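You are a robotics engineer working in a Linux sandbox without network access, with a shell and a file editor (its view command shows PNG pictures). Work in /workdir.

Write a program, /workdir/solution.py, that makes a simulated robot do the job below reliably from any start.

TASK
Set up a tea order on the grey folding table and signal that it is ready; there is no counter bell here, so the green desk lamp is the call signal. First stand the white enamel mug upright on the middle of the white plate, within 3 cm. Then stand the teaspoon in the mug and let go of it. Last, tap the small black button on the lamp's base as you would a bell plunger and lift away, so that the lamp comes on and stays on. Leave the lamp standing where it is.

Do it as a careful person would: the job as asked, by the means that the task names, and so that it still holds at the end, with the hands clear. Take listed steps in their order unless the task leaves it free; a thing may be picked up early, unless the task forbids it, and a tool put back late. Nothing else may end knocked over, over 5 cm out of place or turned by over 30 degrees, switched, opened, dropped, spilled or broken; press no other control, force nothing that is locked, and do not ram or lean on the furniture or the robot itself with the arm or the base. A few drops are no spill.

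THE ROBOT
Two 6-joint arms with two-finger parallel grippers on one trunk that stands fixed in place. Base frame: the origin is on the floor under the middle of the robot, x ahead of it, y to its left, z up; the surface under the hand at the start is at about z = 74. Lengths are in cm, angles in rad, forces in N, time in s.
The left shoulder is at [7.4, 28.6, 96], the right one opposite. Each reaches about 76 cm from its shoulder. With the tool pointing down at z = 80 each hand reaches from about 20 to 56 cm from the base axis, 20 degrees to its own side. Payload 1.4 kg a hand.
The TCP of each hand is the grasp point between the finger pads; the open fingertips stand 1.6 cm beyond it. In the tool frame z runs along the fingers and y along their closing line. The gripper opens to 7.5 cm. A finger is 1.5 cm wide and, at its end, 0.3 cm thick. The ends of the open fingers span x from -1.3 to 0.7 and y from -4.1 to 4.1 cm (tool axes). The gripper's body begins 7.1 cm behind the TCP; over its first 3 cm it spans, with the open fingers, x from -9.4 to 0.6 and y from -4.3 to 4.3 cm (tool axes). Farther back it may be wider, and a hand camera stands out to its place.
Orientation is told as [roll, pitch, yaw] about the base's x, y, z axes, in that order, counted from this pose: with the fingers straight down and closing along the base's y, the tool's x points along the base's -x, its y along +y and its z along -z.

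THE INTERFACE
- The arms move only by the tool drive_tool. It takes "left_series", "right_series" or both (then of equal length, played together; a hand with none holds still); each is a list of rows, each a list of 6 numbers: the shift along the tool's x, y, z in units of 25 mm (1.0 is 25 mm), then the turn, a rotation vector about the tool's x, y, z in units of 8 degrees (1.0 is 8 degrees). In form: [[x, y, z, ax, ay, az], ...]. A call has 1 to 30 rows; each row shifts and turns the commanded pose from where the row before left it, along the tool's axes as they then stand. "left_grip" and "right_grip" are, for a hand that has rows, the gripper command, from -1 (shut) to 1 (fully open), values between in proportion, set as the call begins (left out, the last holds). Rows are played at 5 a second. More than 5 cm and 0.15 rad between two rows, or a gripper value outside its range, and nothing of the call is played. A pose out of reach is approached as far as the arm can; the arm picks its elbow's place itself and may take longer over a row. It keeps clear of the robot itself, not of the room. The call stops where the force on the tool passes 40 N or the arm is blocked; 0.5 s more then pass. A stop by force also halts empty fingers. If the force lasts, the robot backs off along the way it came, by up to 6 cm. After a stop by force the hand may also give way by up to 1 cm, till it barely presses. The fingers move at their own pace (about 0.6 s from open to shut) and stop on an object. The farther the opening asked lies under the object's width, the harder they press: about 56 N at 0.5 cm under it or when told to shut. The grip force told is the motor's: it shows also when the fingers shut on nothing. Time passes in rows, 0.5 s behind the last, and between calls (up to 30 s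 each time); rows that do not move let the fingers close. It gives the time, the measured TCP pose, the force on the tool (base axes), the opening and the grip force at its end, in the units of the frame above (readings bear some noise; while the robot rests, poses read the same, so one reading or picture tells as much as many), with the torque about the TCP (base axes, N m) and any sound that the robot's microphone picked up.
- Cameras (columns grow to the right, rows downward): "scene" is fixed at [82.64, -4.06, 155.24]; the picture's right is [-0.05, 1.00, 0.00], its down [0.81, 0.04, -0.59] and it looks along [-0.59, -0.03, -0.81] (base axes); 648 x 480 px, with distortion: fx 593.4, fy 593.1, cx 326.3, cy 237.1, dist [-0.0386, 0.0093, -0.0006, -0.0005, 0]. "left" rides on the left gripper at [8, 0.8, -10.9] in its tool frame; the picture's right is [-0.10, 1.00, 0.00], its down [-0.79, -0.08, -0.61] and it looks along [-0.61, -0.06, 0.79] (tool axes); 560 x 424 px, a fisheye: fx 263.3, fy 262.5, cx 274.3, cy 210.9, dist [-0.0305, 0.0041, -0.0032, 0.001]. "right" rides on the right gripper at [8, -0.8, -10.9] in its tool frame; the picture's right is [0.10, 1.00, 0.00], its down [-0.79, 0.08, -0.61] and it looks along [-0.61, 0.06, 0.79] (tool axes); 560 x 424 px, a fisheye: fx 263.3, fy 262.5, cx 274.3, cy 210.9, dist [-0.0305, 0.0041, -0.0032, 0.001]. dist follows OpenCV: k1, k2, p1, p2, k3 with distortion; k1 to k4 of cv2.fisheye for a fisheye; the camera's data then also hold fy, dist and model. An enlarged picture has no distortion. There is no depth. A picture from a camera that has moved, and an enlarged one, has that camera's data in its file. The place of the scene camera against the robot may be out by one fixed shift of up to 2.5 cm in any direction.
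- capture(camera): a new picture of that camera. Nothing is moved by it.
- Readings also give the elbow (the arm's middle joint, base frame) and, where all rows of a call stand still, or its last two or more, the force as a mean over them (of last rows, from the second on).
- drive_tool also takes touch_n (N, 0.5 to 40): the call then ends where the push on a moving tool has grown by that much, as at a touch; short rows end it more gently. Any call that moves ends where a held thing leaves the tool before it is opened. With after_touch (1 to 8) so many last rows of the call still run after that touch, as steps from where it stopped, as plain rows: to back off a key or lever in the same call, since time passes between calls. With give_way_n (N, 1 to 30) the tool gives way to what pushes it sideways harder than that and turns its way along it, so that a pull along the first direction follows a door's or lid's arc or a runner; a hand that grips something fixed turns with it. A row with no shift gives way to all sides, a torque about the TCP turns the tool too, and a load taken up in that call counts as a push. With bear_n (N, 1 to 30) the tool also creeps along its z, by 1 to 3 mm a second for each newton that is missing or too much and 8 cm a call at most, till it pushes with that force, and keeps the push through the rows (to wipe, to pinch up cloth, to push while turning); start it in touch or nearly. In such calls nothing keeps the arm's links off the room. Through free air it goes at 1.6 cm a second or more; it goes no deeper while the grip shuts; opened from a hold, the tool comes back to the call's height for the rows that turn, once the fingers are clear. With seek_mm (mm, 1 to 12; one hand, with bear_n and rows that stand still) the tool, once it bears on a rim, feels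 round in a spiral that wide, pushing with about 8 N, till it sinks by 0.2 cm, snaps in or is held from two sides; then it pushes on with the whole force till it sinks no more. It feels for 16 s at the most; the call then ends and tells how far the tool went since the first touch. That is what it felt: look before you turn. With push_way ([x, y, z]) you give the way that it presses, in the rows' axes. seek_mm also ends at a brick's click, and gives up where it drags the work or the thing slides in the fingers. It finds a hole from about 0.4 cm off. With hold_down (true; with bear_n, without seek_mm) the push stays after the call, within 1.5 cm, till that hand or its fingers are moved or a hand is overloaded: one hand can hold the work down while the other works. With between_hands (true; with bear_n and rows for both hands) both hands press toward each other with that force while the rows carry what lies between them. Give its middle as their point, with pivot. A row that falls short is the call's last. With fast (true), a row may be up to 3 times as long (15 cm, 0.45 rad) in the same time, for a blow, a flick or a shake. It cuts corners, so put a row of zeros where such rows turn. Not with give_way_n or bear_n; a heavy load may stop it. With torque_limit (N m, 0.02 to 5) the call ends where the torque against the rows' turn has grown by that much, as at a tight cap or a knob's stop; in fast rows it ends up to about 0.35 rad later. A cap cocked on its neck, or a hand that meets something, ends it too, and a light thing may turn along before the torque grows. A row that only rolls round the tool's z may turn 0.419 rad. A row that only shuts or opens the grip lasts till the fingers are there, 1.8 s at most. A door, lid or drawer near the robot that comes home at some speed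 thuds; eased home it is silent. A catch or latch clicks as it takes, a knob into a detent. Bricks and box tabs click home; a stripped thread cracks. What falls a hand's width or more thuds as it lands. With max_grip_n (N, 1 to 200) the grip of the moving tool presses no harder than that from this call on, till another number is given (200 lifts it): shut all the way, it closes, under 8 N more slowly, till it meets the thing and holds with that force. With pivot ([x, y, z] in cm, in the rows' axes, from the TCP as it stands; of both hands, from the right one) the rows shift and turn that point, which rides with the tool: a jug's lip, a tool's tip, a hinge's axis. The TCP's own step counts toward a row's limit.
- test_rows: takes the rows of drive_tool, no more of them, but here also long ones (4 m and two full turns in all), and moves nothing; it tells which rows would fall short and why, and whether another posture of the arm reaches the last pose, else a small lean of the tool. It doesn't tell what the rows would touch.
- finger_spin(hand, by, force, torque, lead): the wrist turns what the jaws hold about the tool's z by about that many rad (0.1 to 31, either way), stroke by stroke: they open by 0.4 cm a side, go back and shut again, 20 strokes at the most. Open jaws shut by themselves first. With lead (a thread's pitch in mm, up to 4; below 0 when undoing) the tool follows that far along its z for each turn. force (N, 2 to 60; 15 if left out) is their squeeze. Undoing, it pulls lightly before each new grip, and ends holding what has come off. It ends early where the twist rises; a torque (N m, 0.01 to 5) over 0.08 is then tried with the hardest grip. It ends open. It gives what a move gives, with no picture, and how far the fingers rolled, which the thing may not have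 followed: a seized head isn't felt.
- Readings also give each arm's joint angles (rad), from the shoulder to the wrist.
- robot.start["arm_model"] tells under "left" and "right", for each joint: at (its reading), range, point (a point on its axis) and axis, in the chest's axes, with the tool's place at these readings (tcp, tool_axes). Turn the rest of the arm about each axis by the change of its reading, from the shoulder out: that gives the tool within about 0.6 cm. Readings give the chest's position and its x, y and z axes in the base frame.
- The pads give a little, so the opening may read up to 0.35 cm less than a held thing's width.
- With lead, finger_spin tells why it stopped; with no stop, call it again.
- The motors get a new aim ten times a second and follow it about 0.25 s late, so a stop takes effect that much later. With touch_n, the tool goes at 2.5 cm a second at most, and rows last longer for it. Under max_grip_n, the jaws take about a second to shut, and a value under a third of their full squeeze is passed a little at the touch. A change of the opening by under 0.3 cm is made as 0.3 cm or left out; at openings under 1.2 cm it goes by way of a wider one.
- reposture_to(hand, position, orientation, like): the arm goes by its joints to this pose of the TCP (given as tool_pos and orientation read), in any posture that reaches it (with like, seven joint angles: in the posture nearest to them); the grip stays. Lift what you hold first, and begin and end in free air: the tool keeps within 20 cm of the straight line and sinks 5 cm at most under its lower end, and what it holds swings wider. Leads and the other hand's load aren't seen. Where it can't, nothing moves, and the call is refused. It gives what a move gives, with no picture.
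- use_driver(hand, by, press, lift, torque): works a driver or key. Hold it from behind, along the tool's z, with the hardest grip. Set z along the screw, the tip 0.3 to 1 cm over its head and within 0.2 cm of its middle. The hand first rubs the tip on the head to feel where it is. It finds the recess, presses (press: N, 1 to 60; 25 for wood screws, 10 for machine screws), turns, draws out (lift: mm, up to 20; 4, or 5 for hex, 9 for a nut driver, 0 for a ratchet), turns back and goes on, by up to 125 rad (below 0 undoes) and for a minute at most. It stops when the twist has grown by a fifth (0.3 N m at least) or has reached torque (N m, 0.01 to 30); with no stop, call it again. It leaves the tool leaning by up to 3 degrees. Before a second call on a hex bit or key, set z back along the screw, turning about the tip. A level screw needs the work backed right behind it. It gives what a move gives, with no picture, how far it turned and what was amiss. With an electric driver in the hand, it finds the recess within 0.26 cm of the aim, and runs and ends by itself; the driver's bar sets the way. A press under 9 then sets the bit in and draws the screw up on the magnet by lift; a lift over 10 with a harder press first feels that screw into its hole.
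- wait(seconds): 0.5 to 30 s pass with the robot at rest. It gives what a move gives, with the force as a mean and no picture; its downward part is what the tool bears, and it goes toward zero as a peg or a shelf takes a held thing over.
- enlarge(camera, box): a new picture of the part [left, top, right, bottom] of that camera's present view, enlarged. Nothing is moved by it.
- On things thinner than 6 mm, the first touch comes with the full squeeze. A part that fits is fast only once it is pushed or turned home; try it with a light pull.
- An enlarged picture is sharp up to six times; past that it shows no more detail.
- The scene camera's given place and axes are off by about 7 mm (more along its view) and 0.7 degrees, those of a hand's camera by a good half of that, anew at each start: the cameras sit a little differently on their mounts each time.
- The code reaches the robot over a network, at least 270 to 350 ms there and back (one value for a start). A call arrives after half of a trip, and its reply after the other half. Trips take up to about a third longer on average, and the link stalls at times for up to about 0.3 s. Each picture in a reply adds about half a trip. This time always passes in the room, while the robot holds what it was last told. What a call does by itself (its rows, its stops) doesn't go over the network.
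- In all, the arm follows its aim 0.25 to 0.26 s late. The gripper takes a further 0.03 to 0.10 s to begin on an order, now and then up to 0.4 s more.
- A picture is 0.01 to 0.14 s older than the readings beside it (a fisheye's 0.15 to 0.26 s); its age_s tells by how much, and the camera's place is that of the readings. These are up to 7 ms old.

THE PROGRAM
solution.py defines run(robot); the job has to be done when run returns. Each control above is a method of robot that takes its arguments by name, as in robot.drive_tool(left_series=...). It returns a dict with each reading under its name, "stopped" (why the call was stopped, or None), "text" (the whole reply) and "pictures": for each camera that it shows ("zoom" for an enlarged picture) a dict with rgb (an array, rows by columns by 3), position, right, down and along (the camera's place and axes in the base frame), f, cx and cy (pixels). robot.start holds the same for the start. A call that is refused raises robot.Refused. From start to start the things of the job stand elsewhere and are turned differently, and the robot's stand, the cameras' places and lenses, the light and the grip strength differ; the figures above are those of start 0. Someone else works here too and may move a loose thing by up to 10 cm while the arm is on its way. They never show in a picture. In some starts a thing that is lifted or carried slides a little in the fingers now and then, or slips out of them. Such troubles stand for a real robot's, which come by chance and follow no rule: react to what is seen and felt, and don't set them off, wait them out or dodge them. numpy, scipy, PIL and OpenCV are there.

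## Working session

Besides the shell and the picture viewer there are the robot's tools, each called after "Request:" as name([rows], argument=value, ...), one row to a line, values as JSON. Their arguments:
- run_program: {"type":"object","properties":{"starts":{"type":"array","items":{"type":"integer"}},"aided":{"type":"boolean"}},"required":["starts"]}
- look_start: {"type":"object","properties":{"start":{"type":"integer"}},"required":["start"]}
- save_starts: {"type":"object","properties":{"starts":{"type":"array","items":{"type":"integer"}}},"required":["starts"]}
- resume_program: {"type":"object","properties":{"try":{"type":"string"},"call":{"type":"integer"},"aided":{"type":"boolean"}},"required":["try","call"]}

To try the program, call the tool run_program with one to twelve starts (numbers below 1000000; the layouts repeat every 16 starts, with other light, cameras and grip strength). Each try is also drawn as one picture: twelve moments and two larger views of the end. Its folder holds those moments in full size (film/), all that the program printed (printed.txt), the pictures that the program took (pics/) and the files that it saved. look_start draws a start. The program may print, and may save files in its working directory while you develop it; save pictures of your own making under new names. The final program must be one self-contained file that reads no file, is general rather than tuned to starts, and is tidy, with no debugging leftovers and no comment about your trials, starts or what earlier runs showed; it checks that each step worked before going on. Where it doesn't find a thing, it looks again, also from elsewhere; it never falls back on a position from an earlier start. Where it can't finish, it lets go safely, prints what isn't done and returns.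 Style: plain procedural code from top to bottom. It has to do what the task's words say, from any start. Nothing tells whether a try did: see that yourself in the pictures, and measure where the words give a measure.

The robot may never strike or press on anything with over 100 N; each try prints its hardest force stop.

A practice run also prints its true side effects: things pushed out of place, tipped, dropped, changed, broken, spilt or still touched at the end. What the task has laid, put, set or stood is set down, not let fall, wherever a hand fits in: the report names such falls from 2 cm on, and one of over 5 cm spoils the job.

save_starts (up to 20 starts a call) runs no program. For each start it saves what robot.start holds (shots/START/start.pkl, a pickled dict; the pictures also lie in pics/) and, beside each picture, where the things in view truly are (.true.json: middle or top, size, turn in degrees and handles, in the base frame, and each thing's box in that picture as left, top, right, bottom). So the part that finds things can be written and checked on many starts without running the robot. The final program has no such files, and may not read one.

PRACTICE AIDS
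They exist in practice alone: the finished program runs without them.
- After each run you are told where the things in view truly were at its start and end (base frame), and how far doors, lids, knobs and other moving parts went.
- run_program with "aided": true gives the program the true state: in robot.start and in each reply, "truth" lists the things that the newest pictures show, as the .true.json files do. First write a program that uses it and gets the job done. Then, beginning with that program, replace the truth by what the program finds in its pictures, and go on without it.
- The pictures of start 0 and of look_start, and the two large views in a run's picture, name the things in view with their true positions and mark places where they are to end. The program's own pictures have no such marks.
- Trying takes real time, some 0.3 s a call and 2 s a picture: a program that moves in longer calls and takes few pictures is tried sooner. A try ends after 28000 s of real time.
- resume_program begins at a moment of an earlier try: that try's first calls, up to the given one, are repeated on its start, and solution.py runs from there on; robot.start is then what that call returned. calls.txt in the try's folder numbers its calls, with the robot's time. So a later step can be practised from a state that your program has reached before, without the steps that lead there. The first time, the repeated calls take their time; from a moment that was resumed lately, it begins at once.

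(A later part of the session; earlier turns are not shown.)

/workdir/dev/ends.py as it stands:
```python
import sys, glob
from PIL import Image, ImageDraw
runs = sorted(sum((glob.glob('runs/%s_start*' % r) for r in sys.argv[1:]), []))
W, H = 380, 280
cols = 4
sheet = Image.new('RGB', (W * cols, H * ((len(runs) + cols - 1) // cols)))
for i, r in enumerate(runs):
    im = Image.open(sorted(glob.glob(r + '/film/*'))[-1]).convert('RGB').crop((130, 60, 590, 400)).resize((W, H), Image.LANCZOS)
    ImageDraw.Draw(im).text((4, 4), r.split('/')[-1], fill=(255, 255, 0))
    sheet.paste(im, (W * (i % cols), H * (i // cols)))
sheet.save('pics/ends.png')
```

View /workdir/pics/ends.png

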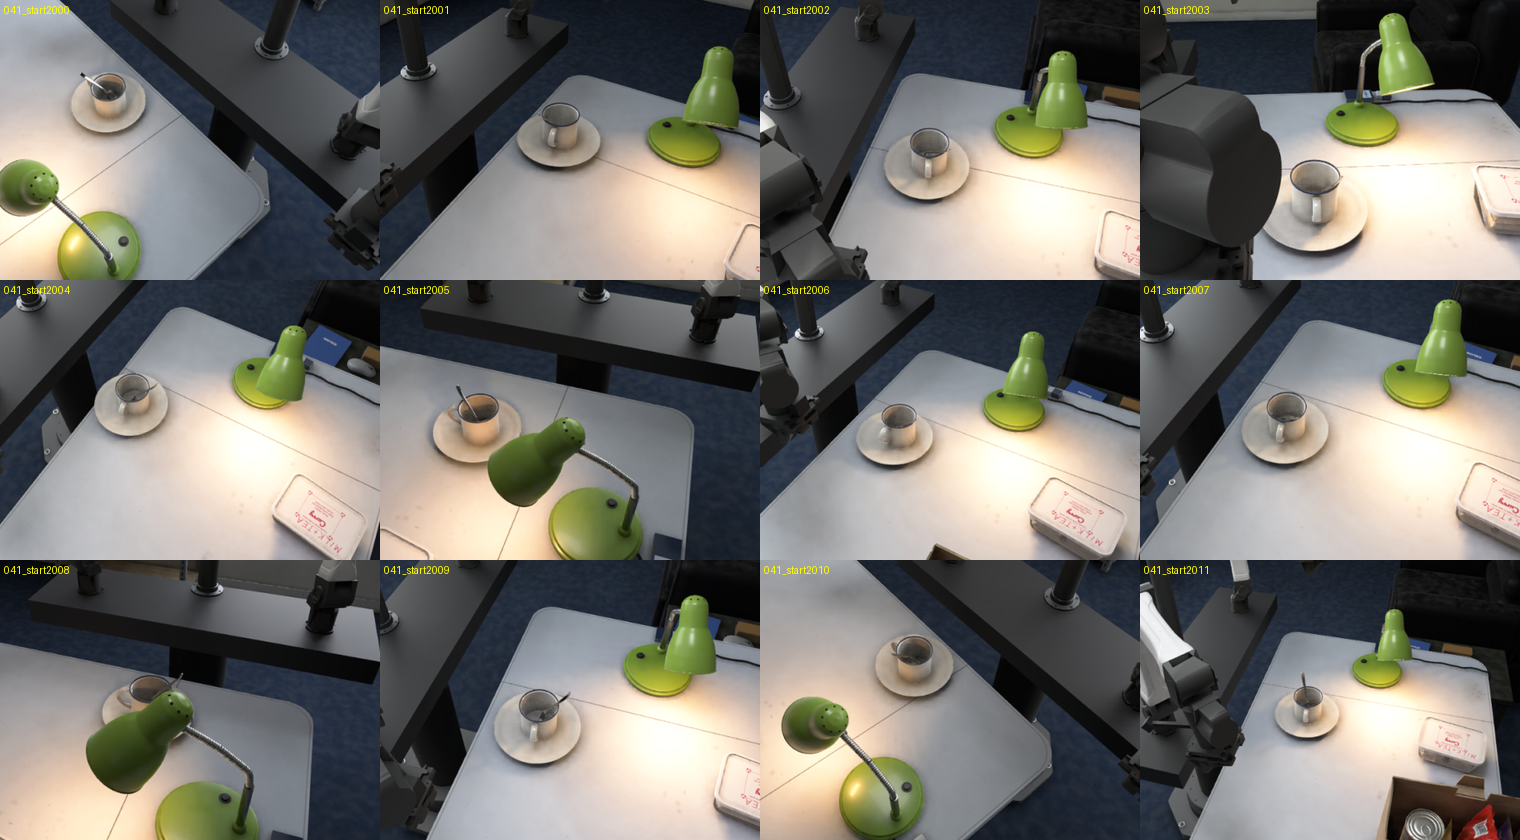

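View /workdir/pics/ends032.png

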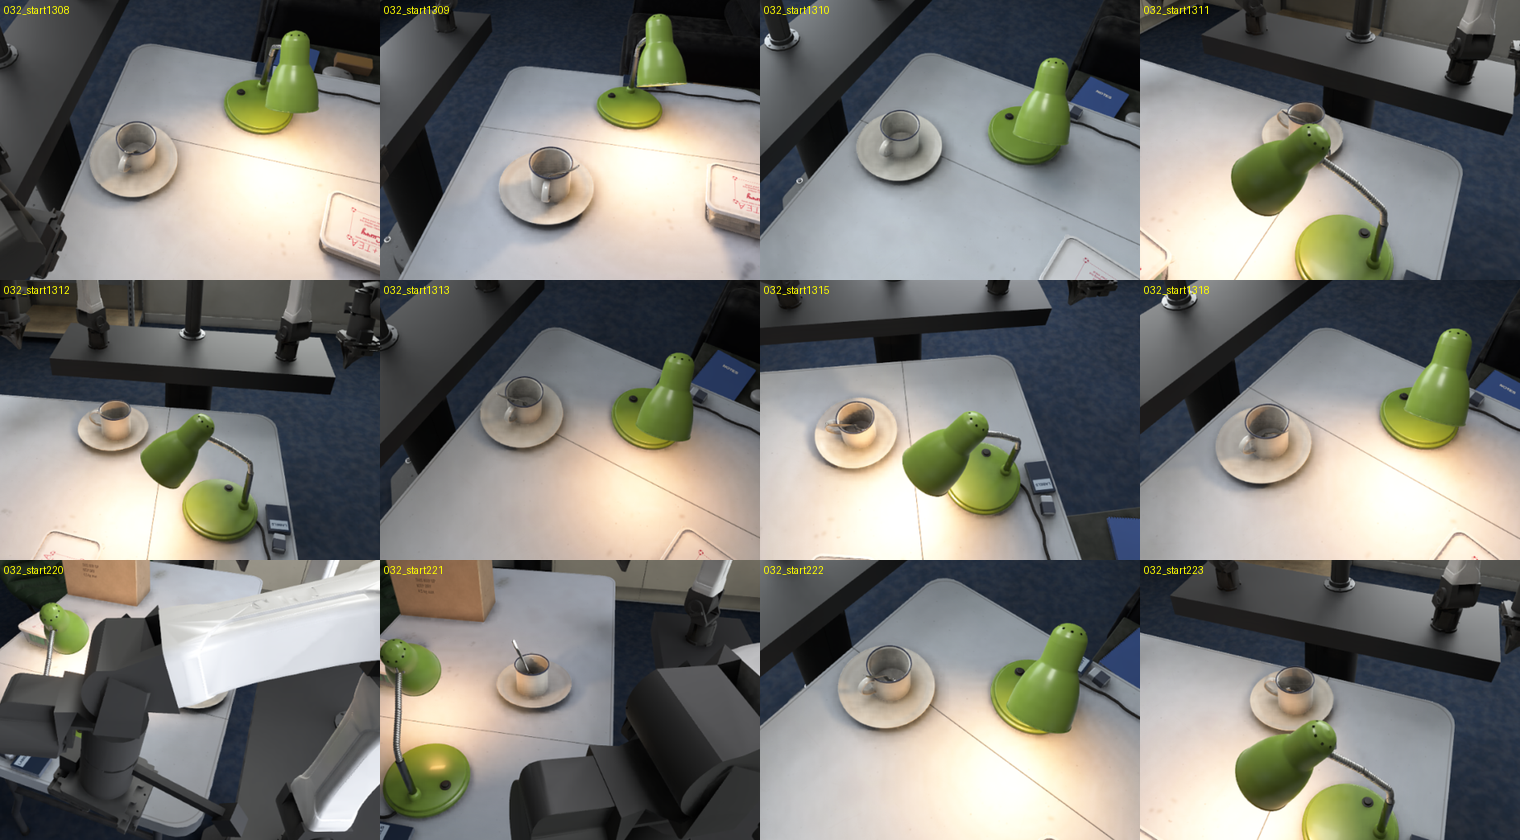

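Request:
run_program(starts=[2012,2013,2014,2015,30014,30015,30017,30019,30022,30025,30028,30029])

```text
start 2012: the program ran to its end; ended at 277 s after 167 calls; force stops 0; side effects: none; picture: runs/042_start2012/film.png
truly, at the start (base frame, cm): enamel mug middle [59.9, -7.0, 78.0], turned -90.0 degrees; side plate middle [33.2, -13.5, 75.0], turned 131.0 degrees; teaspoon middle [38.3, 17.9, 74.7], turned 91.0 degrees; lamp button middle [54.2, 12.3, 76.6], slid to -0.0 (shut 0.0, open 0.3); lamp neck middle [59.5, 13.7, 91.3], turned to 0.2 degrees (shut -35.0, open 30.0); lamp shade middle [62.7, 1.4, 97.9], turned to 0.0 degrees (shut -50.0, open 40.0); desk lamp middle [59.2, 10.3, 80.8], turned -90.0 degrees; packet of labels middle [60.8, 23.6, 74.6], turned -90.0 degrees
truly, at the end (base frame, cm): enamel mug middle [33.0, -13.9, 78.6], turned -101.0 degrees; side plate middle [33.2, -13.5, 75.0], turned 131.0 degrees; teaspoon middle [35.0, -14.9, 81.2], turned 117.0 degrees; lamp button middle [54.2, 12.3, 76.6], slid to -0.0 (shut 0.0, open 0.3); lamp neck middle [59.5, 13.7, 91.3], turned to 0.3 degrees (shut -35.0, open 30.0); packet of labels middle [60.8, 23.6, 74.6], turned -90.0 degrees
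truly, parts that move: lamp button slides from 0 (shut) to 3 (open) mm: -0 at the start, -0 to -0 on the way, -0 at the end; lamp neck turns from -35 (shut) to 30 (open) degrees: 0.2 at the start, 0.2 to 0.3 on the way, 0.3 at the end; lamp shade turns from -50 (shut) to 40 (open) degrees: 0 at the start, 0 to 0.1 on the way, 0.1 at the end; lamp gooseneck turns from -70 (shut) to 70 (open) degrees: -0 at the start, -0 to -0 on the way, -0 at the end
Done: mug on the plate
Trying the teaspoon again: the teaspoon is no longer where it was
Done: teaspoon in the mug
Done: lamp on

start 2013: the program ran to its end; ended at 349 s after 192 calls; force stops 0; side effects: none; picture: runs/042_start2013/film.png
truly, at the start (base frame, cm): enamel mug middle [69.7, -9.4, 78.0], turned -90.0 degrees; side plate middle [47.7, -17.2, 75.0], turned 18.0 degrees; teaspoon middle [46.6, 10.4, 74.7], turned -119.0 degrees; lamp button middle [59.2, 17.3, 76.6], slid to -0.0 (shut 0.0, open 0.3); lamp gooseneck middle [65.7, 13.2, 96.7], turned to -0.0 degrees (shut -70.0, open 70.0); lamp neck middle [64.5, 18.7, 91.3], turned to 0.2 degrees (shut -35.0, open 30.0); lamp shade middle [67.7, 6.4, 97.9], turned to 0.0 degrees (shut -50.0, open 40.0)
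truly, at the end (base frame, cm): enamel mug middle [47.4, -18.6, 78.6], turned -90.0 degrees; side plate middle [47.7, -17.2, 75.0], turned 17.0 degrees; teaspoon middle [47.7, -18.9, 80.3], turned 142.0 degrees; lamp button middle [59.2, 17.3, 76.6], slid to -0.0 (shut 0.0, open 0.3); lamp neck middle [64.4, 18.7, 91.3], turned to 0.3 degrees (shut -35.0, open 30.0)
truly, parts that move: lamp button slides from 0 (shut) to 3 (open) mm: -0 at the start, -0 to -0 on the way, -0 at the end; lamp gooseneck turns from -70 (shut) to 70 (open) degrees: -0 at the start, -0 to -0 on the way, -0 at the end; lamp neck turns from -35 (shut) to 30 (open) degrees: 0.2 at the start, 0.2 to 0.3 on the way, 0.3 at the end; lamp shade turns from -50 (shut) to 40 (open) degrees: 0 at the start, 0 to 0.1 on the way, 0.1 at the end; locking tongue turns from 0 (shut) to 60 (open) degrees: -6 at the start, -6 to -6 on the way, -6 at the end
Done: mug on the plate
Trying the teaspoon again: the left hand did not arrive: stopped in row 12 (left hand): the held thing left the tool; the commanded pose is now the measured one
Done: teaspoon in the mug
Done: lamp on

start 2014: the program ran to its end; ended at 227 s after 133 calls; force stops 0; side effects: none; picture: runs/042_start2014/film.png
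truly, at the start (base frame, cm): enamel mug middle [60.6, -7.6, 78.0], turned -90.0 degrees; side plate middle [34.9, -7.9, 75.0], turned 24.0 degrees; teaspoon middle [45.8, 13.8, 74.7], turned 98.0 degrees; lamp button middle [54.2, 12.3, 76.6], slid to -0.0 (shut 0.0, open 0.3); lamp neck middle [59.5, 13.7, 91.3], turned to 0.2 degrees (shut -35.0, open 30.0); lamp gooseneck middle [60.7, 8.2, 96.7], turned to -0.0 degrees (shut -70.0, open 70.0); lamp shade middle [62.7, 1.4, 97.9], turned to 0.0 degrees (shut -50.0, open 40.0); desk lamp middle [59.2, 10.3, 80.8], turned -90.0 degrees; packet of labels middle [60.8, 23.6, 74.6], turned -90.0 degrees
truly, at the end (base frame, cm): enamel mug middle [35.0, -8.2, 78.6], turned -97.0 degrees; side plate middle [34.9, -7.9, 75.0], turned 24.0 degrees; teaspoon middle [35.1, -8.7, 80.5], turned 101.0 degrees; lamp button middle [54.2, 12.3, 76.6], slid to -0.0 (shut 0.0, open 0.3); lamp neck middle [59.4, 13.7, 91.3], turned to 0.3 degrees (shut -35.0, open 30.0); packet of labels middle [60.8, 23.6, 74.6], turned -90.0 degrees; lamp gooseneck middle [60.7, 8.2, 96.7], turned to -0.0 degrees (shut -70.0, open 70.0)
truly, parts that move: lamp button slides from 0 (shut) to 3 (open) mm: -0 at the start, -0 to -0 on the way, -0 at the end; lamp neck turns from -35 (shut) to 30 (open) degrees: 0.2 at the start, 0.2 to 0.3 on the way, 0.3 at the end; lamp gooseneck turns from -70 (shut) to 70 (open) degrees: -0 at the start, -0 to -0 on the way, -0 at the end; lamp shade turns from -50 (shut) to 40 (open) degrees: 0 at the start, 0 to 0.1 on the way, 0.1 at the end
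Done: mug on the plate
Done: teaspoon in the mug
Done: lamp on

start 2015: the program ran to its end; ended at 234 s after 134 calls; force stops 0; side effects: none; picture: runs/042_start2015/film.png
truly, at the start (base frame, cm): enamel mug middle [52.9, -18.5, 78.0], turned -90.0 degrees; side plate middle [33.3, -0.7, 75.0], turned -67.0 degrees; teaspoon middle [34.0, 28.1, 74.7], turned -174.0 degrees; lamp button middle [54.2, 22.3, 76.6], slid to -0.0 (shut 0.0, open 0.3); lamp gooseneck middle [60.7, 18.2, 96.7], turned to -0.0 degrees (shut -70.0, open 70.0); lamp shade middle [62.7, 11.4, 97.9], turned to 0.0 degrees (shut -50.0, open 40.0); lamp neck middle [59.5, 23.7, 91.3], turned to 0.2 degrees (shut -35.0, open 30.0); desk lamp middle [59.2, 20.3, 80.8], turned -90.0 degrees
truly, at the end (base frame, cm): enamel mug middle [33.4, -1.2, 78.6], turned -82.0 degrees; side plate middle [33.3, -0.7, 75.0], turned -67.0 degrees; teaspoon middle [35.4, 1.3, 80.8], turned -149.0 degrees; lamp button middle [54.2, 22.3, 76.6], slid to -0.0 (shut 0.0, open 0.3); lamp neck middle [59.4, 23.7, 91.3], turned to 0.3 degrees (shut -35.0, open 30.0); lamp gooseneck middle [60.7, 18.2, 96.7], turned to -0.0 degrees (shut -70.0, open 70.0); packet of labels middle [60.8, 33.6, 74.6], turned -90.0 degrees; desk lamp middle [59.2, 20.3, 80.8], turned -90.0 degrees
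truly, parts that move: lamp button slides from 0 (shut) to 3 (open) mm: -0 at the start, -0 to -0 on the way, -0 at the end; lamp gooseneck turns from -70 (shut) to 70 (open) degrees: -0 at the start, -0 to -0 on the way, -0 at the end; lamp shade turns from -50 (shut) to 40 (open) degrees: 0 at the start, 0 to 0.1 on the way, 0.1 at the end; lamp neck turns from -35 (shut) to 30 (open) degrees: 0.2 at the start, 0.2 to 0.3 on the way, 0.3 at the end; locking tongue turns from 0 (shut) to 60 (open) degrees: -6 at the start, -6 to -6 on the way, -6 at the end; locking tab turns from 0 (shut) to 90 (open) degrees: -0 at the start, -0 to -0 on the way, -0 at the end
Done: mug on the plate
Done: teaspoon in the mug
Done: lamp on

start 30014: the program ran to its end; ended at 336 s after 204 calls; force stops 0; side effects: none; picture: runs/042_start30014/film.png
truly, at the start (base frame, cm): enamel mug middle [60.6, -7.6, 78.0], turned -90.0 degrees; side plate middle [34.9, -7.9, 75.0], turned 24.0 degrees; teaspoon middle [45.8, 13.8, 74.7], turned 98.0 degrees; lamp button middle [54.2, 12.3, 76.6], slid to -0.0 (shut 0.0, open 0.3); lamp neck middle [59.5, 13.7, 91.3], turned to 0.2 degrees (shut -35.0, open 30.0); lamp gooseneck middle [60.7, 8.2, 96.7], turned to -0.0 degrees (shut -70.0, open 70.0); lamp shade middle [62.7, 1.4, 97.9], turned to 0.0 degrees (shut -50.0, open 40.0); desk lamp middle [59.2, 10.3, 80.8], turned -90.0 degrees; packet of labels middle [60.8, 23.6, 74.6], turned -90.0 degrees
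truly, at the end (base frame, cm): enamel mug middle [35.3, -8.3, 78.6], turned -90.0 degrees; side plate middle [34.9, -7.9, 75.0], turned 25.0 degrees; teaspoon middle [37.0, -9.2, 81.1], turned 128.0 degrees; lamp button middle [54.2, 12.3, 76.6], slid to -0.0 (shut 0.0, open 0.3); lamp neck middle [59.5, 13.7, 91.3], turned to 0.2 degrees (shut -35.0, open 30.0); packet of labels middle [60.8, 23.6, 74.6], turned -90.0 degrees
truly, parts that move: lamp button slides from 0 (shut) to 3 (open) mm: -0 at the start, -0 to -0 on the way, -0 at the end; lamp neck turns from -35 (shut) to 30 (open) degrees: 0.2 at the start, 0.2 to 0.2 on the way, 0.2 at the end; lamp gooseneck turns from -70 (shut) to 70 (open) degrees: -0 at the start, -0 to -0 on the way, -0 at the end; lamp shade turns from -50 (shut) to 40 (open) degrees: 0 at the start, 0 to 0.1 on the way, 0.1 at the end
Done: mug on the plate
Trying the teaspoon again: the teaspoon is no longer where it was
Done: teaspoon in the mug
Done: lamp on

start 30015: the program ran to its end; ended at 346 s after 208 calls; force stops 1, the hardest at 40 N; side effects: none; picture: runs/042_start30015/film.png
truly, at the start (base frame, cm): enamel mug middle [52.9, -18.5, 78.0], turned -90.0 degrees; side plate middle [33.3, -0.7, 75.0], turned -67.0 degrees; teaspoon middle [34.0, 28.1, 74.7], turned -174.0 degrees; lamp button middle [54.2, 22.3, 76.6], slid to -0.0 (shut 0.0, open 0.3); lamp gooseneck middle [60.7, 18.2, 96.7], turned to -0.0 degrees (shut -70.0, open 70.0); lamp neck middle [59.5, 23.7, 91.3], turned to 0.2 degrees (shut -35.0, open 30.0); lamp shade middle [62.7, 11.4, 97.9], turned to 0.0 degrees (shut -50.0, open 40.0); desk lamp middle [59.2, 20.3, 80.8], turned -90.0 degrees
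truly, at the end (base frame, cm): enamel mug middle [33.5, -1.7, 78.6], turned -72.0 degrees; side plate middle [33.3, -0.7, 75.0], turned -67.0 degrees; teaspoon middle [35.2, 0.1, 80.8], turned -140.0 degrees; lamp button middle [54.2, 22.3, 76.6], slid to -0.0 (shut 0.0, open 0.3); lamp neck middle [59.5, 23.7, 91.3], turned to 0.3 degrees (shut -35.0, open 30.0); lamp gooseneck middle [60.7, 18.2, 96.7], turned to -0.0 degrees (shut -70.0, open 70.0); packet of labels middle [60.8, 33.6, 74.6], turned -90.0 degrees; desk lamp middle [59.2, 20.3, 80.8], turned -90.0 degrees
truly, parts that move: lamp button slides from 0 (shut) to 3 (open) mm: -0 at the start, -0 to 0.5 on the way, -0 at the end; lamp gooseneck turns from -70 (shut) to 70 (open) degrees: -0 at the start, -0 to -0 on the way, -0 at the end; lamp neck turns from -35 (shut) to 30 (open) degrees: 0.2 at the start, 0.2 to 0.3 on the way, 0.3 at the end; lamp shade turns from -50 (shut) to 40 (open) degrees: 0 at the start, 0 to 0.1 on the way, 0.1 at the end; locking tongue turns from 0 (shut) to 60 (open) degrees: -6 at the start, -6 to -6 on the way, -6 at the end; locking tab turns from 0 (shut) to 90 (open) degrees: -0 at the start, -0 to -0 on the way, -0 at the end
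Trying the mug again: the mug did not come along: stopped in row 3 (right hand): the held thing left the tool; the commanded pose is now the measured one
Done: mug on the plate
Done: teaspoon in the mug
Done: lamp on

start 30017: the program ran to its end; ended at 358 s after 204 calls; force stops 0; side effects: none; picture: runs/042_start30017/film.png
truly, at the start (base frame, cm): enamel mug middle [56.9, -7.5, 78.0], turned -90.0 degrees; side plate middle [32.6, 5.2, 75.0], turned -151.0 degrees; teaspoon middle [32.4, 24.4, 74.7], turned 2.0 degrees; lamp button middle [54.2, 22.3, 76.6], slid to -0.0 (shut 0.0, open 0.3); lamp neck middle [59.5, 23.7, 91.3], turned to 0.2 degrees (shut -35.0, open 30.0); lamp gooseneck middle [60.7, 18.2, 96.7], turned to -0.0 degrees (shut -70.0, open 70.0); lamp shade middle [62.7, 11.4, 97.9], turned to 0.0 degrees (shut -50.0, open 40.0); desk lamp middle [59.2, 20.3, 80.8], turned -90.0 degrees; packet of labels middle [60.8, 33.6, 74.6], turned -90.0 degrees
truly, at the end (base frame, cm): enamel mug middle [32.4, 4.3, 78.6], turned -82.0 degrees; side plate middle [32.6, 5.2, 75.0], turned -151.0 degrees; teaspoon middle [31.0, 7.5, 80.5], turned -67.0 degrees; lamp button middle [54.2, 22.3, 76.6], slid to -0.0 (shut 0.0, open 0.3); lamp neck middle [59.4, 23.7, 91.3], turned to 0.3 degrees (shut -35.0, open 30.0); lamp gooseneck middle [60.7, 18.2, 96.7], turned to -0.0 degrees (shut -70.0, open 70.0); packet of labels middle [60.8, 33.6, 74.6], turned -90.0 degrees; desk lamp middle [59.2, 20.3, 80.8], turned -90.0 degrees; lamp shade middle [62.7, 11.4, 97.8], turned to 0.1 degrees (shut -50.0, open 40.0)
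truly, parts that move: lamp button slides from 0 (shut) to 3 (open) mm: -0 at the start, -0 to -0 on the way, -0 at the end; lamp neck turns from -35 (shut) to 30 (open) degrees: 0.2 at the start, 0.2 to 0.3 on the way, 0.3 at the end; lamp gooseneck turns from -70 (shut) to 70 (open) degrees: -0 at the start, -0 to -0 on the way, -0 at the end; lamp shade turns from -50 (shut) to 40 (open) degrees: 0 at the start, 0 to 0.1 on the way, 0.1 at the end; locking tongue turns from 0 (shut) to 60 (open) degrees: -6 at the start, -6 to -6 on the way, -6 at the end; locking tab turns from 0 (shut) to 90 (open) degrees: -0 at the start, -0 to -0 on the way, -0 at the end
Done: mug on the plate
Trying the teaspoon again: the teaspoon did not come along: stopped in row 7 (left hand): the held thing left the tool; the commanded pose is now the measured one
Trying the teaspoon again: the teaspoon is no longer where it was
Done: teaspoon in the mug
Done: lamp on

start 30019: the program ran to its end; ended at 238 s after 134 calls; force stops 0; side effects: none; picture: runs/042_start30019/film.png
truly, at the start (base frame, cm): enamel mug middle [64.5, -9.0, 78.0], turned -90.0 degrees; side plate middle [44.8, -12.8, 75.0], turned -88.0 degrees; teaspoon middle [36.1, 5.5, 74.7], turned 46.0 degrees; lamp button middle [54.2, 17.3, 76.6], slid to -0.0 (shut 0.0, open 0.3); lamp gooseneck middle [60.7, 13.2, 96.7], turned to -0.0 degrees (shut -70.0, open 70.0); lamp neck middle [59.5, 18.7, 91.3], turned to 0.2 degrees (shut -35.0, open 30.0); lamp shade middle [62.7, 6.4, 97.9], turned to 0.0 degrees (shut -50.0, open 40.0); desk lamp middle [59.2, 15.3, 80.8], turned -90.0 degrees; packet of labels middle [60.8, 28.6, 74.6], turned -90.0 degrees
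truly, at the end (base frame, cm): enamel mug middle [45.4, -12.6, 78.6], turned -92.0 degrees; side plate middle [44.8, -12.8, 75.0], turned -88.0 degrees; teaspoon middle [46.7, -13.5, 80.9], turned 106.0 degrees; lamp button middle [54.2, 17.3, 76.6], slid to -0.0 (shut 0.0, open 0.3); lamp neck middle [59.5, 18.7, 91.3], turned to 0.3 degrees (shut -35.0, open 30.0); packet of labels middle [60.8, 28.6, 74.6], turned -90.0 degrees; lamp gooseneck middle [60.7, 13.2, 96.7], turned to -0.0 degrees (shut -70.0, open 70.0)
truly, parts that move: lamp button slides from 0 (shut) to 3 (open) mm: -0 at the start, -0 to -0 on the way, -0 at the end; lamp gooseneck turns from -70 (shut) to 70 (open) degrees: -0 at the start, -0 to -0 on the way, -0 at the end; lamp neck turns from -35 (shut) to 30 (open) degrees: 0.2 at the start, 0.2 to 0.3 on the way, 0.3 at the end; lamp shade turns from -50 (shut) to 40 (open) degrees: 0 at the start, 0 to 0.1 on the way, 0.1 at the end; locking tongue turns from 0 (shut) to 60 (open) degrees: -6 at the start, -6 to -6 on the way, -6 at the end
Done: mug on the plate
Done: teaspoon in the mug
Done: lamp on

start 30022: the program ran to its end; ended at 341 s after 186 calls; force stops 0; side effects: none; picture: runs/042_start30022/film.png
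truly, at the start (base frame, cm): enamel mug middle [61.3, -6.4, 78.0], turned -90.0 degrees; side plate middle [35.9, -16.4, 75.0], turned 106.0 degrees; teaspoon middle [30.2, 21.9, 74.7], turned -119.0 degrees; lamp button middle [54.2, 12.3, 76.6], slid to -0.0 (shut 0.0, open 0.3); lamp neck middle [59.5, 13.7, 91.3], turned to 0.2 degrees (shut -35.0, open 30.0); lamp gooseneck middle [60.7, 8.2, 96.7], turned to -0.0 degrees (shut -70.0, open 70.0); lamp shade middle [62.7, 1.4, 97.9], turned to 0.0 degrees (shut -50.0, open 40.0); desk lamp middle [59.2, 10.3, 80.8], turned -90.0 degrees; packet of labels middle [60.8, 23.6, 74.6], turned -90.0 degrees
truly, at the end (base frame, cm): enamel mug middle [35.4, -16.3, 78.6], turned -96.0 degrees; side plate middle [35.9, -16.4, 75.0], turned 106.0 degrees; teaspoon middle [37.7, -15.8, 80.6], turned 177.0 degrees; lamp button middle [54.2, 12.3, 76.6], slid to -0.0 (shut 0.0, open 0.3); lamp neck middle [59.5, 13.7, 91.3], turned to 0.2 degrees (shut -35.0, open 30.0); packet of labels middle [60.8, 23.6, 74.6], turned -90.0 degrees
truly, parts that move: lamp button slides from 0 (shut) to 3 (open) mm: -0 at the start, -0 to -0 on the way, -0 at the end; lamp neck turns from -35 (shut) to 30 (open) degrees: 0.2 at the start, 0.2 to 0.2 on the way, 0.2 at the end; lamp gooseneck turns from -70 (shut) to 70 (open) degrees: -0 at the start, -0 to -0 on the way, 0 at the end; lamp shade turns from -50 (shut) to 40 (open) degrees: 0 at the start, 0 to 0.1 on the way, 0.1 at the end
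Trying the mug again: the mug is no longer where it was
Done: mug on the plate
Trying the teaspoon again: the teaspoon did not come along: stopped in row 7 (left hand): the held thing left the tool; the commanded pose is now the measured one
Done: teaspoon in the mug
Done: lamp on

start 30025: the program ran to its end; ended at 235 s after 135 calls; force stops 0; side effects: none; picture: runs/042_start30025/film.png
truly, at the start (base frame, cm): enamel mug middle [58.1, -15.7, 78.0], turned -90.0 degrees; side plate middle [39.7, -11.1, 75.0], turned 96.0 degrees; teaspoon middle [41.9, 15.6, 74.7], turned -72.0 degrees; lamp button middle [59.2, 17.3, 76.6], slid to -0.0 (shut 0.0, open 0.3); lamp gooseneck middle [65.7, 13.2, 96.7], turned to -0.0 degrees (shut -70.0, open 70.0); lamp neck middle [64.5, 18.7, 91.3], turned to 0.2 degrees (shut -35.0, open 30.0); lamp shade middle [67.7, 6.4, 97.9], turned to 0.0 degrees (shut -50.0, open 40.0)
truly, at the end (base frame, cm): enamel mug middle [40.1, -11.5, 78.6], turned -80.0 degrees; side plate middle [39.7, -11.1, 75.0], turned 97.0 degrees; teaspoon middle [42.5, -9.7, 80.9], turned -168.0 degrees; lamp button middle [59.2, 17.3, 76.6], slid to -0.0 (shut 0.0, open 0.3); lamp neck middle [64.5, 18.7, 91.3], turned to 0.3 degrees (shut -35.0, open 30.0)
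truly, parts that move: lamp button slides from 0 (shut) to 3 (open) mm: -0 at the start, -0 to -0 on the way, -0 at the end; lamp gooseneck turns from -70 (shut) to 70 (open) degrees: -0 at the start, -0 to -0 on the way, -0 at the end; lamp neck turns from -35 (shut) to 30 (open) degrees: 0.2 at the start, 0.2 to 0.3 on the way, 0.3 at the end; lamp shade turns from -50 (shut) to 40 (open) degrees: 0 at the start, 0 to 0.1 on the way, 0.1 at the end; locking tongue turns from 0 (shut) to 60 (open) degrees: -6 at the start, -6 to -6 on the way, -6 at the end
Done: mug on the plate
Done: teaspoon in the mug
Done: lamp on

start 30028: the program ran to its end; ended at 325 s after 196 calls; force stops 0; side effects: none; picture: runs/042_start30028/film.png
truly, at the start (base frame, cm): enamel mug middle [59.9, -7.0, 78.0], turned -90.0 degrees; side plate middle [33.2, -13.5, 75.0], turned 131.0 degrees; teaspoon middle [38.3, 17.9, 74.7], turned 91.0 degrees; lamp button middle [54.2, 12.3, 76.6], slid to -0.0 (shut 0.0, open 0.3); lamp shade middle [62.7, 1.4, 97.9], turned to 0.0 degrees (shut -50.0, open 40.0); desk lamp middle [59.2, 10.3, 80.8], turned -90.0 degrees
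truly, at the end (base frame, cm): enamel mug middle [33.3, -14.2, 78.6], turned -83.0 degrees; side plate middle [33.2, -13.5, 75.0], turned 131.0 degrees; teaspoon middle [33.6, -14.8, 80.6], turned 83.0 degrees; lamp button middle [54.2, 12.3, 76.6], slid to -0.0 (shut 0.0, open 0.3); lamp neck middle [59.4, 13.7, 91.3], turned to 0.3 degrees (shut -35.0, open 30.0); packet of labels middle [60.8, 23.6, 74.6], turned -90.0 degrees; lamp gooseneck middle [60.7, 8.2, 96.7], turned to -0.0 degrees (shut -70.0, open 70.0)
truly, parts that move: lamp button slides from 0 (shut) to 3 (open) mm: -0 at the start, -0 to -0 on the way, -0 at the end; lamp shade turns from -50 (shut) to 40 (open) degrees: 0 at the start, 0 to 0.1 on the way, 0.1 at the end; lamp gooseneck turns from -70 (shut) to 70 (open) degrees: -0 at the start, -0 to -0 on the way, -0 at the end; lamp neck turns from -35 (shut) to 30 (open) degrees: 0.2 at the start, 0.2 to 0.3 on the way, 0.3 at the end; locking tongue turns from 0 (shut) to 60 (open) degrees: -6 at the start, -6 to -6 on the way, -6 at the end; locking tab turns from 0 (shut) to 90 (open) degrees: -0 at the start, -0 to -0 on the way, -0 at the end
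Trying the mug again: the mug is no longer where it was
Done: mug on the plate
Done: teaspoon in the mug
Done: lamp on

start 30029: the program ran to its end; ended at 257 s after 142 calls; force stops 0; side effects: none; picture: runs/042_start30029/film.png
truly, at the start (base frame, cm): enamel mug middle [69.7, -9.4, 78.0], turned -90.0 degrees; side plate middle [47.7, -17.2, 75.0], turned 18.0 degrees; teaspoon middle [46.6, 10.4, 74.7], turned -119.0 degrees; lamp button middle [59.2, 17.3, 76.6], slid to -0.0 (shut 0.0, open 0.3); lamp gooseneck middle [65.7, 13.2, 96.7], turned to -0.0 degrees (shut -70.0, open 70.0); lamp shade middle [67.7, 6.4, 97.9], turned to 0.0 degrees (shut -50.0, open 40.0)
truly, at the end (base frame, cm): enamel mug middle [47.2, -18.0, 78.6], turned -91.0 degrees; side plate middle [47.7, -17.2, 75.0], turned 18.0 degrees; teaspoon middle [48.8, -18.2, 80.6], turned 156.0 degrees; lamp button middle [59.2, 17.3, 76.6], slid to -0.0 (shut 0.0, open 0.3); lamp neck middle [64.4, 18.7, 91.3], turned to 0.3 degrees (shut -35.0, open 30.0)
truly, parts that move: lamp button slides from 0 (shut) to 3 (open) mm: -0 at the start, -0 to -0 on the way, -0 at the end; lamp gooseneck turns from -70 (shut) to 70 (open) degrees: -0 at the start, -0 to -0 on the way, -0 at the end; lamp shade turns from -50 (shut) to 40 (open) degrees: 0 at the start, 0 to 0.1 on the way, 0.1 at the end; lamp neck turns from -35 (shut) to 30 (open) degrees: 0.2 at the start, 0.2 to 0.3 on the way, 0.3 at the end; locking tongue turns from 0 (shut) to 60 (open) degrees: -6 at the start, -6 to -6 on the way, -6 at the end
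Done: mug on the plate
Done: teaspoon in the mug
Done: lamp on
```

```bash
cd /workdir && python3 dev/ends.py 042; ls runs/042_start30015; grep -n -v "drive_tool$\|capture$" runs/042_start30015/calls.txt | head; ls runs/042_start30015/pics | tr '\n' ' '
```

```text
calls.txt
film
film.png
pics
printed.txt
solution.py
194:194 328.4 s enlarge
000_left.json 000_left.png 000_right.json 000_right.png 000_scene.json 000_scene.png 002_scene.json 002_scene.png 004_right.json 004_right.png 008_right.json 008_right.png 011_right.json 011_right.png 013_right.json 013_right.png 016_scene.json 016_scene.png 018_left.json 018_left.png 022_left.json 022_left.png 025_left.json 025_left.png 027_left.json 027_left.png 030_scene.json 030_scene.png 032_right.json 032_right.png 035_right.json 035_right.png 038_left.json 038_left.png 042_left.json 042_left.png 043_right.json 043_right.png 044_scene.json 044_scene.png 055_left.json 055_left.png 056_right.json 056_right.png 057_scene.json 057_scene.png 059_left.json 059_left.png 060_right.json 060_right.png 061_scene.json 061_scene.png 067_scene.json 067_scene.png 070_right.json 070_right.png 073_right.json 073_right.png 075_left.json 075_left.png 079_left.json 079_left.png 080_right.json 080_right.png 081_scene.json 081_scene.png 090_left.json 090_left.png 091_right.json 091_right.png 092_scene.json 092_scene.png 094_left.json 094_left.png 095_right.json 095_right.png 096_scene.json 096_scene.png 098_left.json 098_left.png 099_right.json 099_right.png 100_scene.json 100_scene.png 102_left.json 102_left.png 103_right.json 103_right.png 104_scene.json 104_scene.png 106_left.json 106_left.png 107_right.json 107_right.png 108_scene.json 108_scene.png 124_scene.json 124_scene.png 127_right.json 127_right.png 129_right.json 129_right.png 132_left.json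 132_left.png 135_left.json 135_left.png 136_right.json 136_right.png 137_scene.json 137_scene.png 145_left.json 145_left.png 146_right.json 146_right.png 147_scene.json 147_scene.png 149_left.json 149_left.png 150_right.json 150_right.png 151_scene.json 151_scene.png 164_scene.json 164_scene.png 167_right.json 167_right.png 169_right.json 169_right.png 173_left.json 173_left.png 175_left.json 175_left.png 179_left.json 179_left.png 193_right.json 193_right.png 195_left.json 195_left.png 196_right.json 196_right.png 197_scene.json 197_scene.png 206_right.json 206_right.png 208_right.json 208_right.png 210_right.json 210_right.png 215_left.json 215_left.png 218_left.json 218_left.png 219_zoom.json 219_zoom.png 220_left.json 220_left.png 221_right.json 221_right.png 222_scene.json 222_scene.png 229_left.json 229_left.png 230_right.json 230_right.png 231_scene.json 231_scene.png 
```

View /workdir/pics/ends.png

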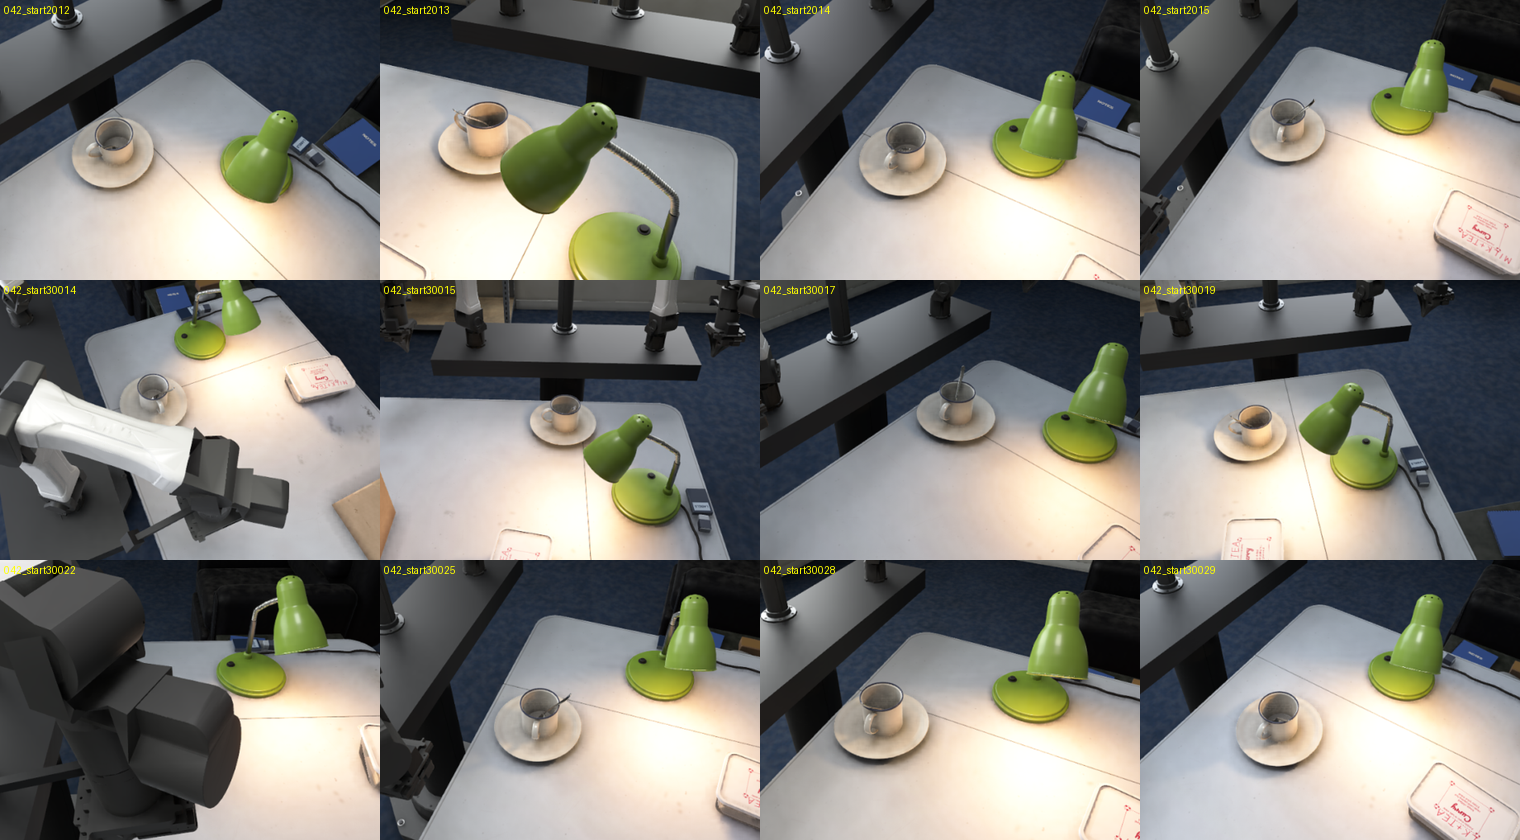

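View /workdir/runs/042_start30015/film.png

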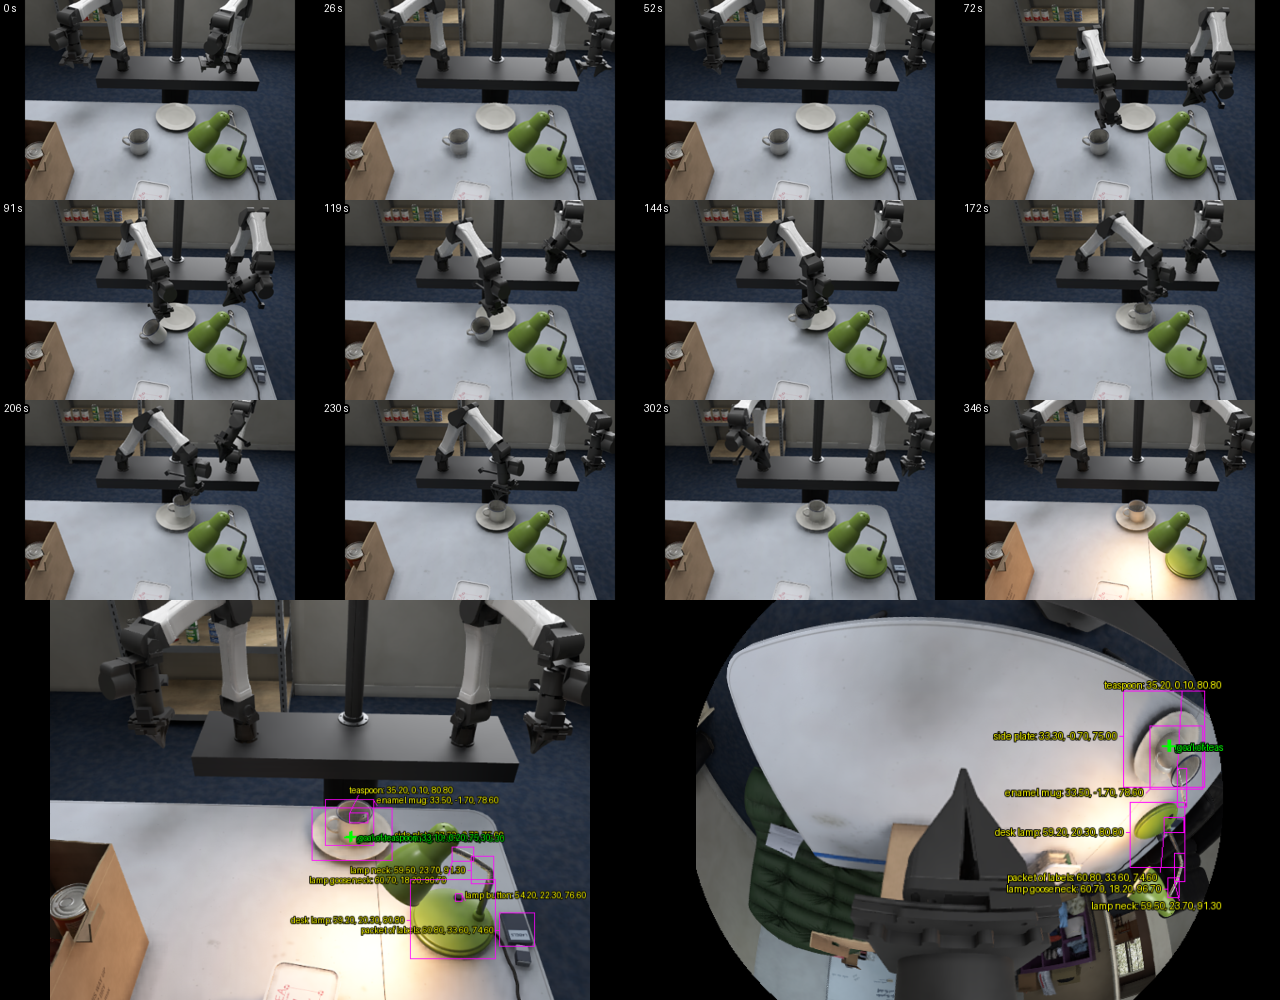

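```bash
cd /workdir && tail -18 runs/042_start30015/calls.txt; echo; tail -18 runs/042_start2015/calls.txt; cmp solution.py solution_final_v3.py && printf 'def run(robot):\n    print(robot.start["text"])\n' > solution.py
```

```text
191 326.3 s drive_tool
192 327.5 s drive_tool
193 327.9 s capture
194 328.4 s enlarge
195 328.9 s capture
196 329.4 s capture
197 329.9 s capture
198 331.5 s drive_tool
199 332.7 s drive_tool
200 334.2 s drive_tool
201 335.4 s drive_tool
202 337.7 s drive_tool
203 339.1 s drive_tool
204 339.4 s capture
205 340.0 s capture
206 340.5 s capture
207 344.8 s drive_tool
208 346.1 s drive_tool

117 212.7 s drive_tool
118 214.0 s drive_tool
119 214.3 s capture
120 214.9 s enlarge
121 215.4 s capture
122 215.9 s capture
123 216.5 s capture
124 218.0 s drive_tool
125 219.3 s drive_tool
126 220.5 s drive_tool
127 221.8 s drive_tool
128 225.7 s drive_tool
129 227.0 s drive_tool
130 227.3 s capture
131 227.9 s capture
132 228.4 s capture
133 232.7 s drive_tool
134 234.0 s drive_tool
```

Request:
resume_program(try="042_start30015", call=202)

```text
start 30015: the program ran to its end; ended at 338 s after 0 calls; force stops 1, the hardest at 40 N; side effects: lamp switch is still touched; picture: runs/043_start30015/film.png
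truly, at the start (base frame, cm): enamel mug middle [52.9, -18.5, 78.0], turned -90.0 degrees; side plate middle [33.3, -0.7, 75.0], turned -67.0 degrees; teaspoon middle [34.0, 28.1, 74.7], turned -174.0 degrees; lamp button middle [54.2, 22.3, 76.6], slid to -0.0 (shut 0.0, open 0.3); lamp gooseneck middle [60.7, 18.2, 96.7], turned to -0.0 degrees (shut -70.0, open 70.0); lamp neck middle [59.5, 23.7, 91.3], turned to 0.2 degrees (shut -35.0, open 30.0); lamp shade middle [62.7, 11.4, 97.9], turned to 0.0 degrees (shut -50.0, open 40.0); desk lamp middle [59.2, 20.3, 80.8], turned -90.0 degrees
truly, at the end (base frame, cm): enamel mug middle [33.5, -1.7, 78.6], turned -72.0 degrees; side plate middle [33.3, -0.7, 75.0], turned -67.0 degrees; teaspoon middle [35.2, 0.1, 80.8], turned -140.0 degrees; lamp button middle [54.2, 22.3, 76.5], slid to 0.05 (shut 0.0, open 0.3); desk lamp middle [59.2, 20.3, 80.8], turned -90.0 degrees; packet of labels middle [60.8, 33.6, 74.6], turned -90.0 degrees; lamp neck middle [59.5, 23.7, 91.3], turned to 0.2 degrees (shut -35.0, open 30.0); pencil eraser middle [67.5, 33.1, 74.8], turned -98.0 degrees; lamp gooseneck middle [60.7, 18.2, 96.7], turned to -0.0 degrees (shut -70.0, open 70.0); lamp shade middle [62.7, 11.4, 97.8], turned to 0.1 degrees (shut -50.0, open 40.0); mint tea sachet middle [80.1, -6.7, 76.9], turned -99.0 degrees; milk powder sachet middle [79.3, -11.5, 76.9], turned -99.0 degrees; milk powder sachet middle [79.3, -11.4, 75.2], turned -100.0 degrees; milk powder sachet middle [79.3, -11.6, 78.6], turned -98.0 degrees; lunch box lid middle [83.2, -10.7, 80.2], turned -99.0 degrees; lunch box middle [83.2, -10.7, 77.1], turned -99.0 degrees
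truly, parts that move: lamp button slides from 0 (shut) to 3 (open) mm: -0 at the start, -0 to 0.5 on the way, 0.5 at the end; lamp gooseneck turns from -70 (shut) to 70 (open) degrees: -0 at the start, -0 to -0 on the way, -0 at the end; lamp neck turns from -35 (shut) to 30 (open) degrees: 0.2 at the start, 0.2 to 0.2 on the way, 0.2 at the end; lamp shade turns from -50 (shut) to 40 (open) degrees: 0 at the start, 0 to 0.1 on the way, 0.1 at the end; locking tongue turns from 0 (shut) to 60 (open) degrees: -6 at the start, -6 to -6 on the way, -6 at the end; locking tab turns from 0 (shut) to 90 (open) degrees: -0 at the start, -0 to -0 on the way, -0 at the end
t: 337.7
left_tool_pos: [54.6, 22.15, 77.67]
left_orientation: [0.033, -0.709, -0.176]
left_contact_force: [-3.6, 0.3, 1.2]
left_wrist_torque: [0.0, 0.03, 0.0]
left_opening: 0.0
left_finger_force: 0.2
left_joint angles: [0.169, 0.691, 0.0, 1.89, -0.148, 1.599, -0.005]
left_elbow: [24.5, 26.81, 116.31]
right_tool_pos: [27.23, -45.31, 98.39]
right_orientation: [0.009, -0.185, -0.033]
right_contact_force: [1.4, 0.4, -0.2]
right_wrist_torque: [0.0, -0.03, -0.03]
right_opening: 0.0
right_finger_force: 39.3
right_joint angles: [-0.602, -0.038, 0.0, 1.831, 1.197, 1.464, -0.562]
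right_elbow: [6.78, -30.6, 122.4]
left joints allow a turn about the tool's z of: [2.094, -2.094]
chest position: [-0.0, 0.0, 96.01]
chest axes: [[1.0, 0.0, 0.0], [0.0, 1.0, 0.0], [0.0, 0.0, 1.0]]
heard: click
stops so far: 1, the hardest at 40 N
stopped in row 8 (left hand): the force on the tool passed its limit at 40 N (the readings are from after the stop); the commanded pose is now the measured one
```

```bash
cd /workdir && cp solution_final_v3.py solution.py && wc -l solution.py
```

```text
1629 solution.py
```

```bash
cd /workdir && cmp solution.py runs/042_start30029/solution.py && cmp solution.py runs/041_start2000/solution.py && echo "same as tested"; python3 - <<'E'
import ast,re
s=open('/workdir/solution.py').read(); t=ast.parse(s)
names=[n.id for n in ast.walk(t) if isinstance(n,ast.Name) and isinstance(n.ctx,ast.Load)]
for n in t.body:
    if isinstance(n,ast.FunctionDef):
        if n.name not in names and n.name!='run': print('unused function',n.name)
        st={x.id for x in ast.walk(n) if isinstance(x,ast.Name) and isinstance(x.ctx,ast.Store)}|{a.arg for a in n.args.args}
        ld={x.id for x in ast.walk(n) if isinstance(x,ast.Name) and isinstance(x.ctx,ast.Load)}
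        if st-ld-{'_'}: print('unused in',n.name,st-ld-{'_'})
    elif isinstance(n,ast.Assign):
        for x in ast.walk(n.targets[0]):
            if isinstance(x,ast.Name) and x.id not in names: print('unused constant',x.id)
    elif isinstance(n,(ast.Import,ast.ImportFrom)):
        for a in n.names:
            if (a.asname or a.name) not in names: print('unused import',a.name)
print('longest line',max(map(len,s.splitlines())))
E
grep -n "print(" solution.py; grep -n -i "trial\|debug\|practice\|earlier\|todo\|\.pkl\|imwrite\|sleep" solution.py
```

```text
same as tested
longest line 120
950:            print('Looking again:', setback)
1223:            print('Trying the mug again:', setback)
1506:            print('Trying the teaspoon again:', setback)
1601:            print('Trying the button again:', setback)
1618:            print('Done:', left_to_do.pop(0))
1620:        print('Not done: %s (%s)' % (', '.join(left_to_do), setback))
1629:            print('The %s hand stays where it is: %s' % (hand, setback))
```

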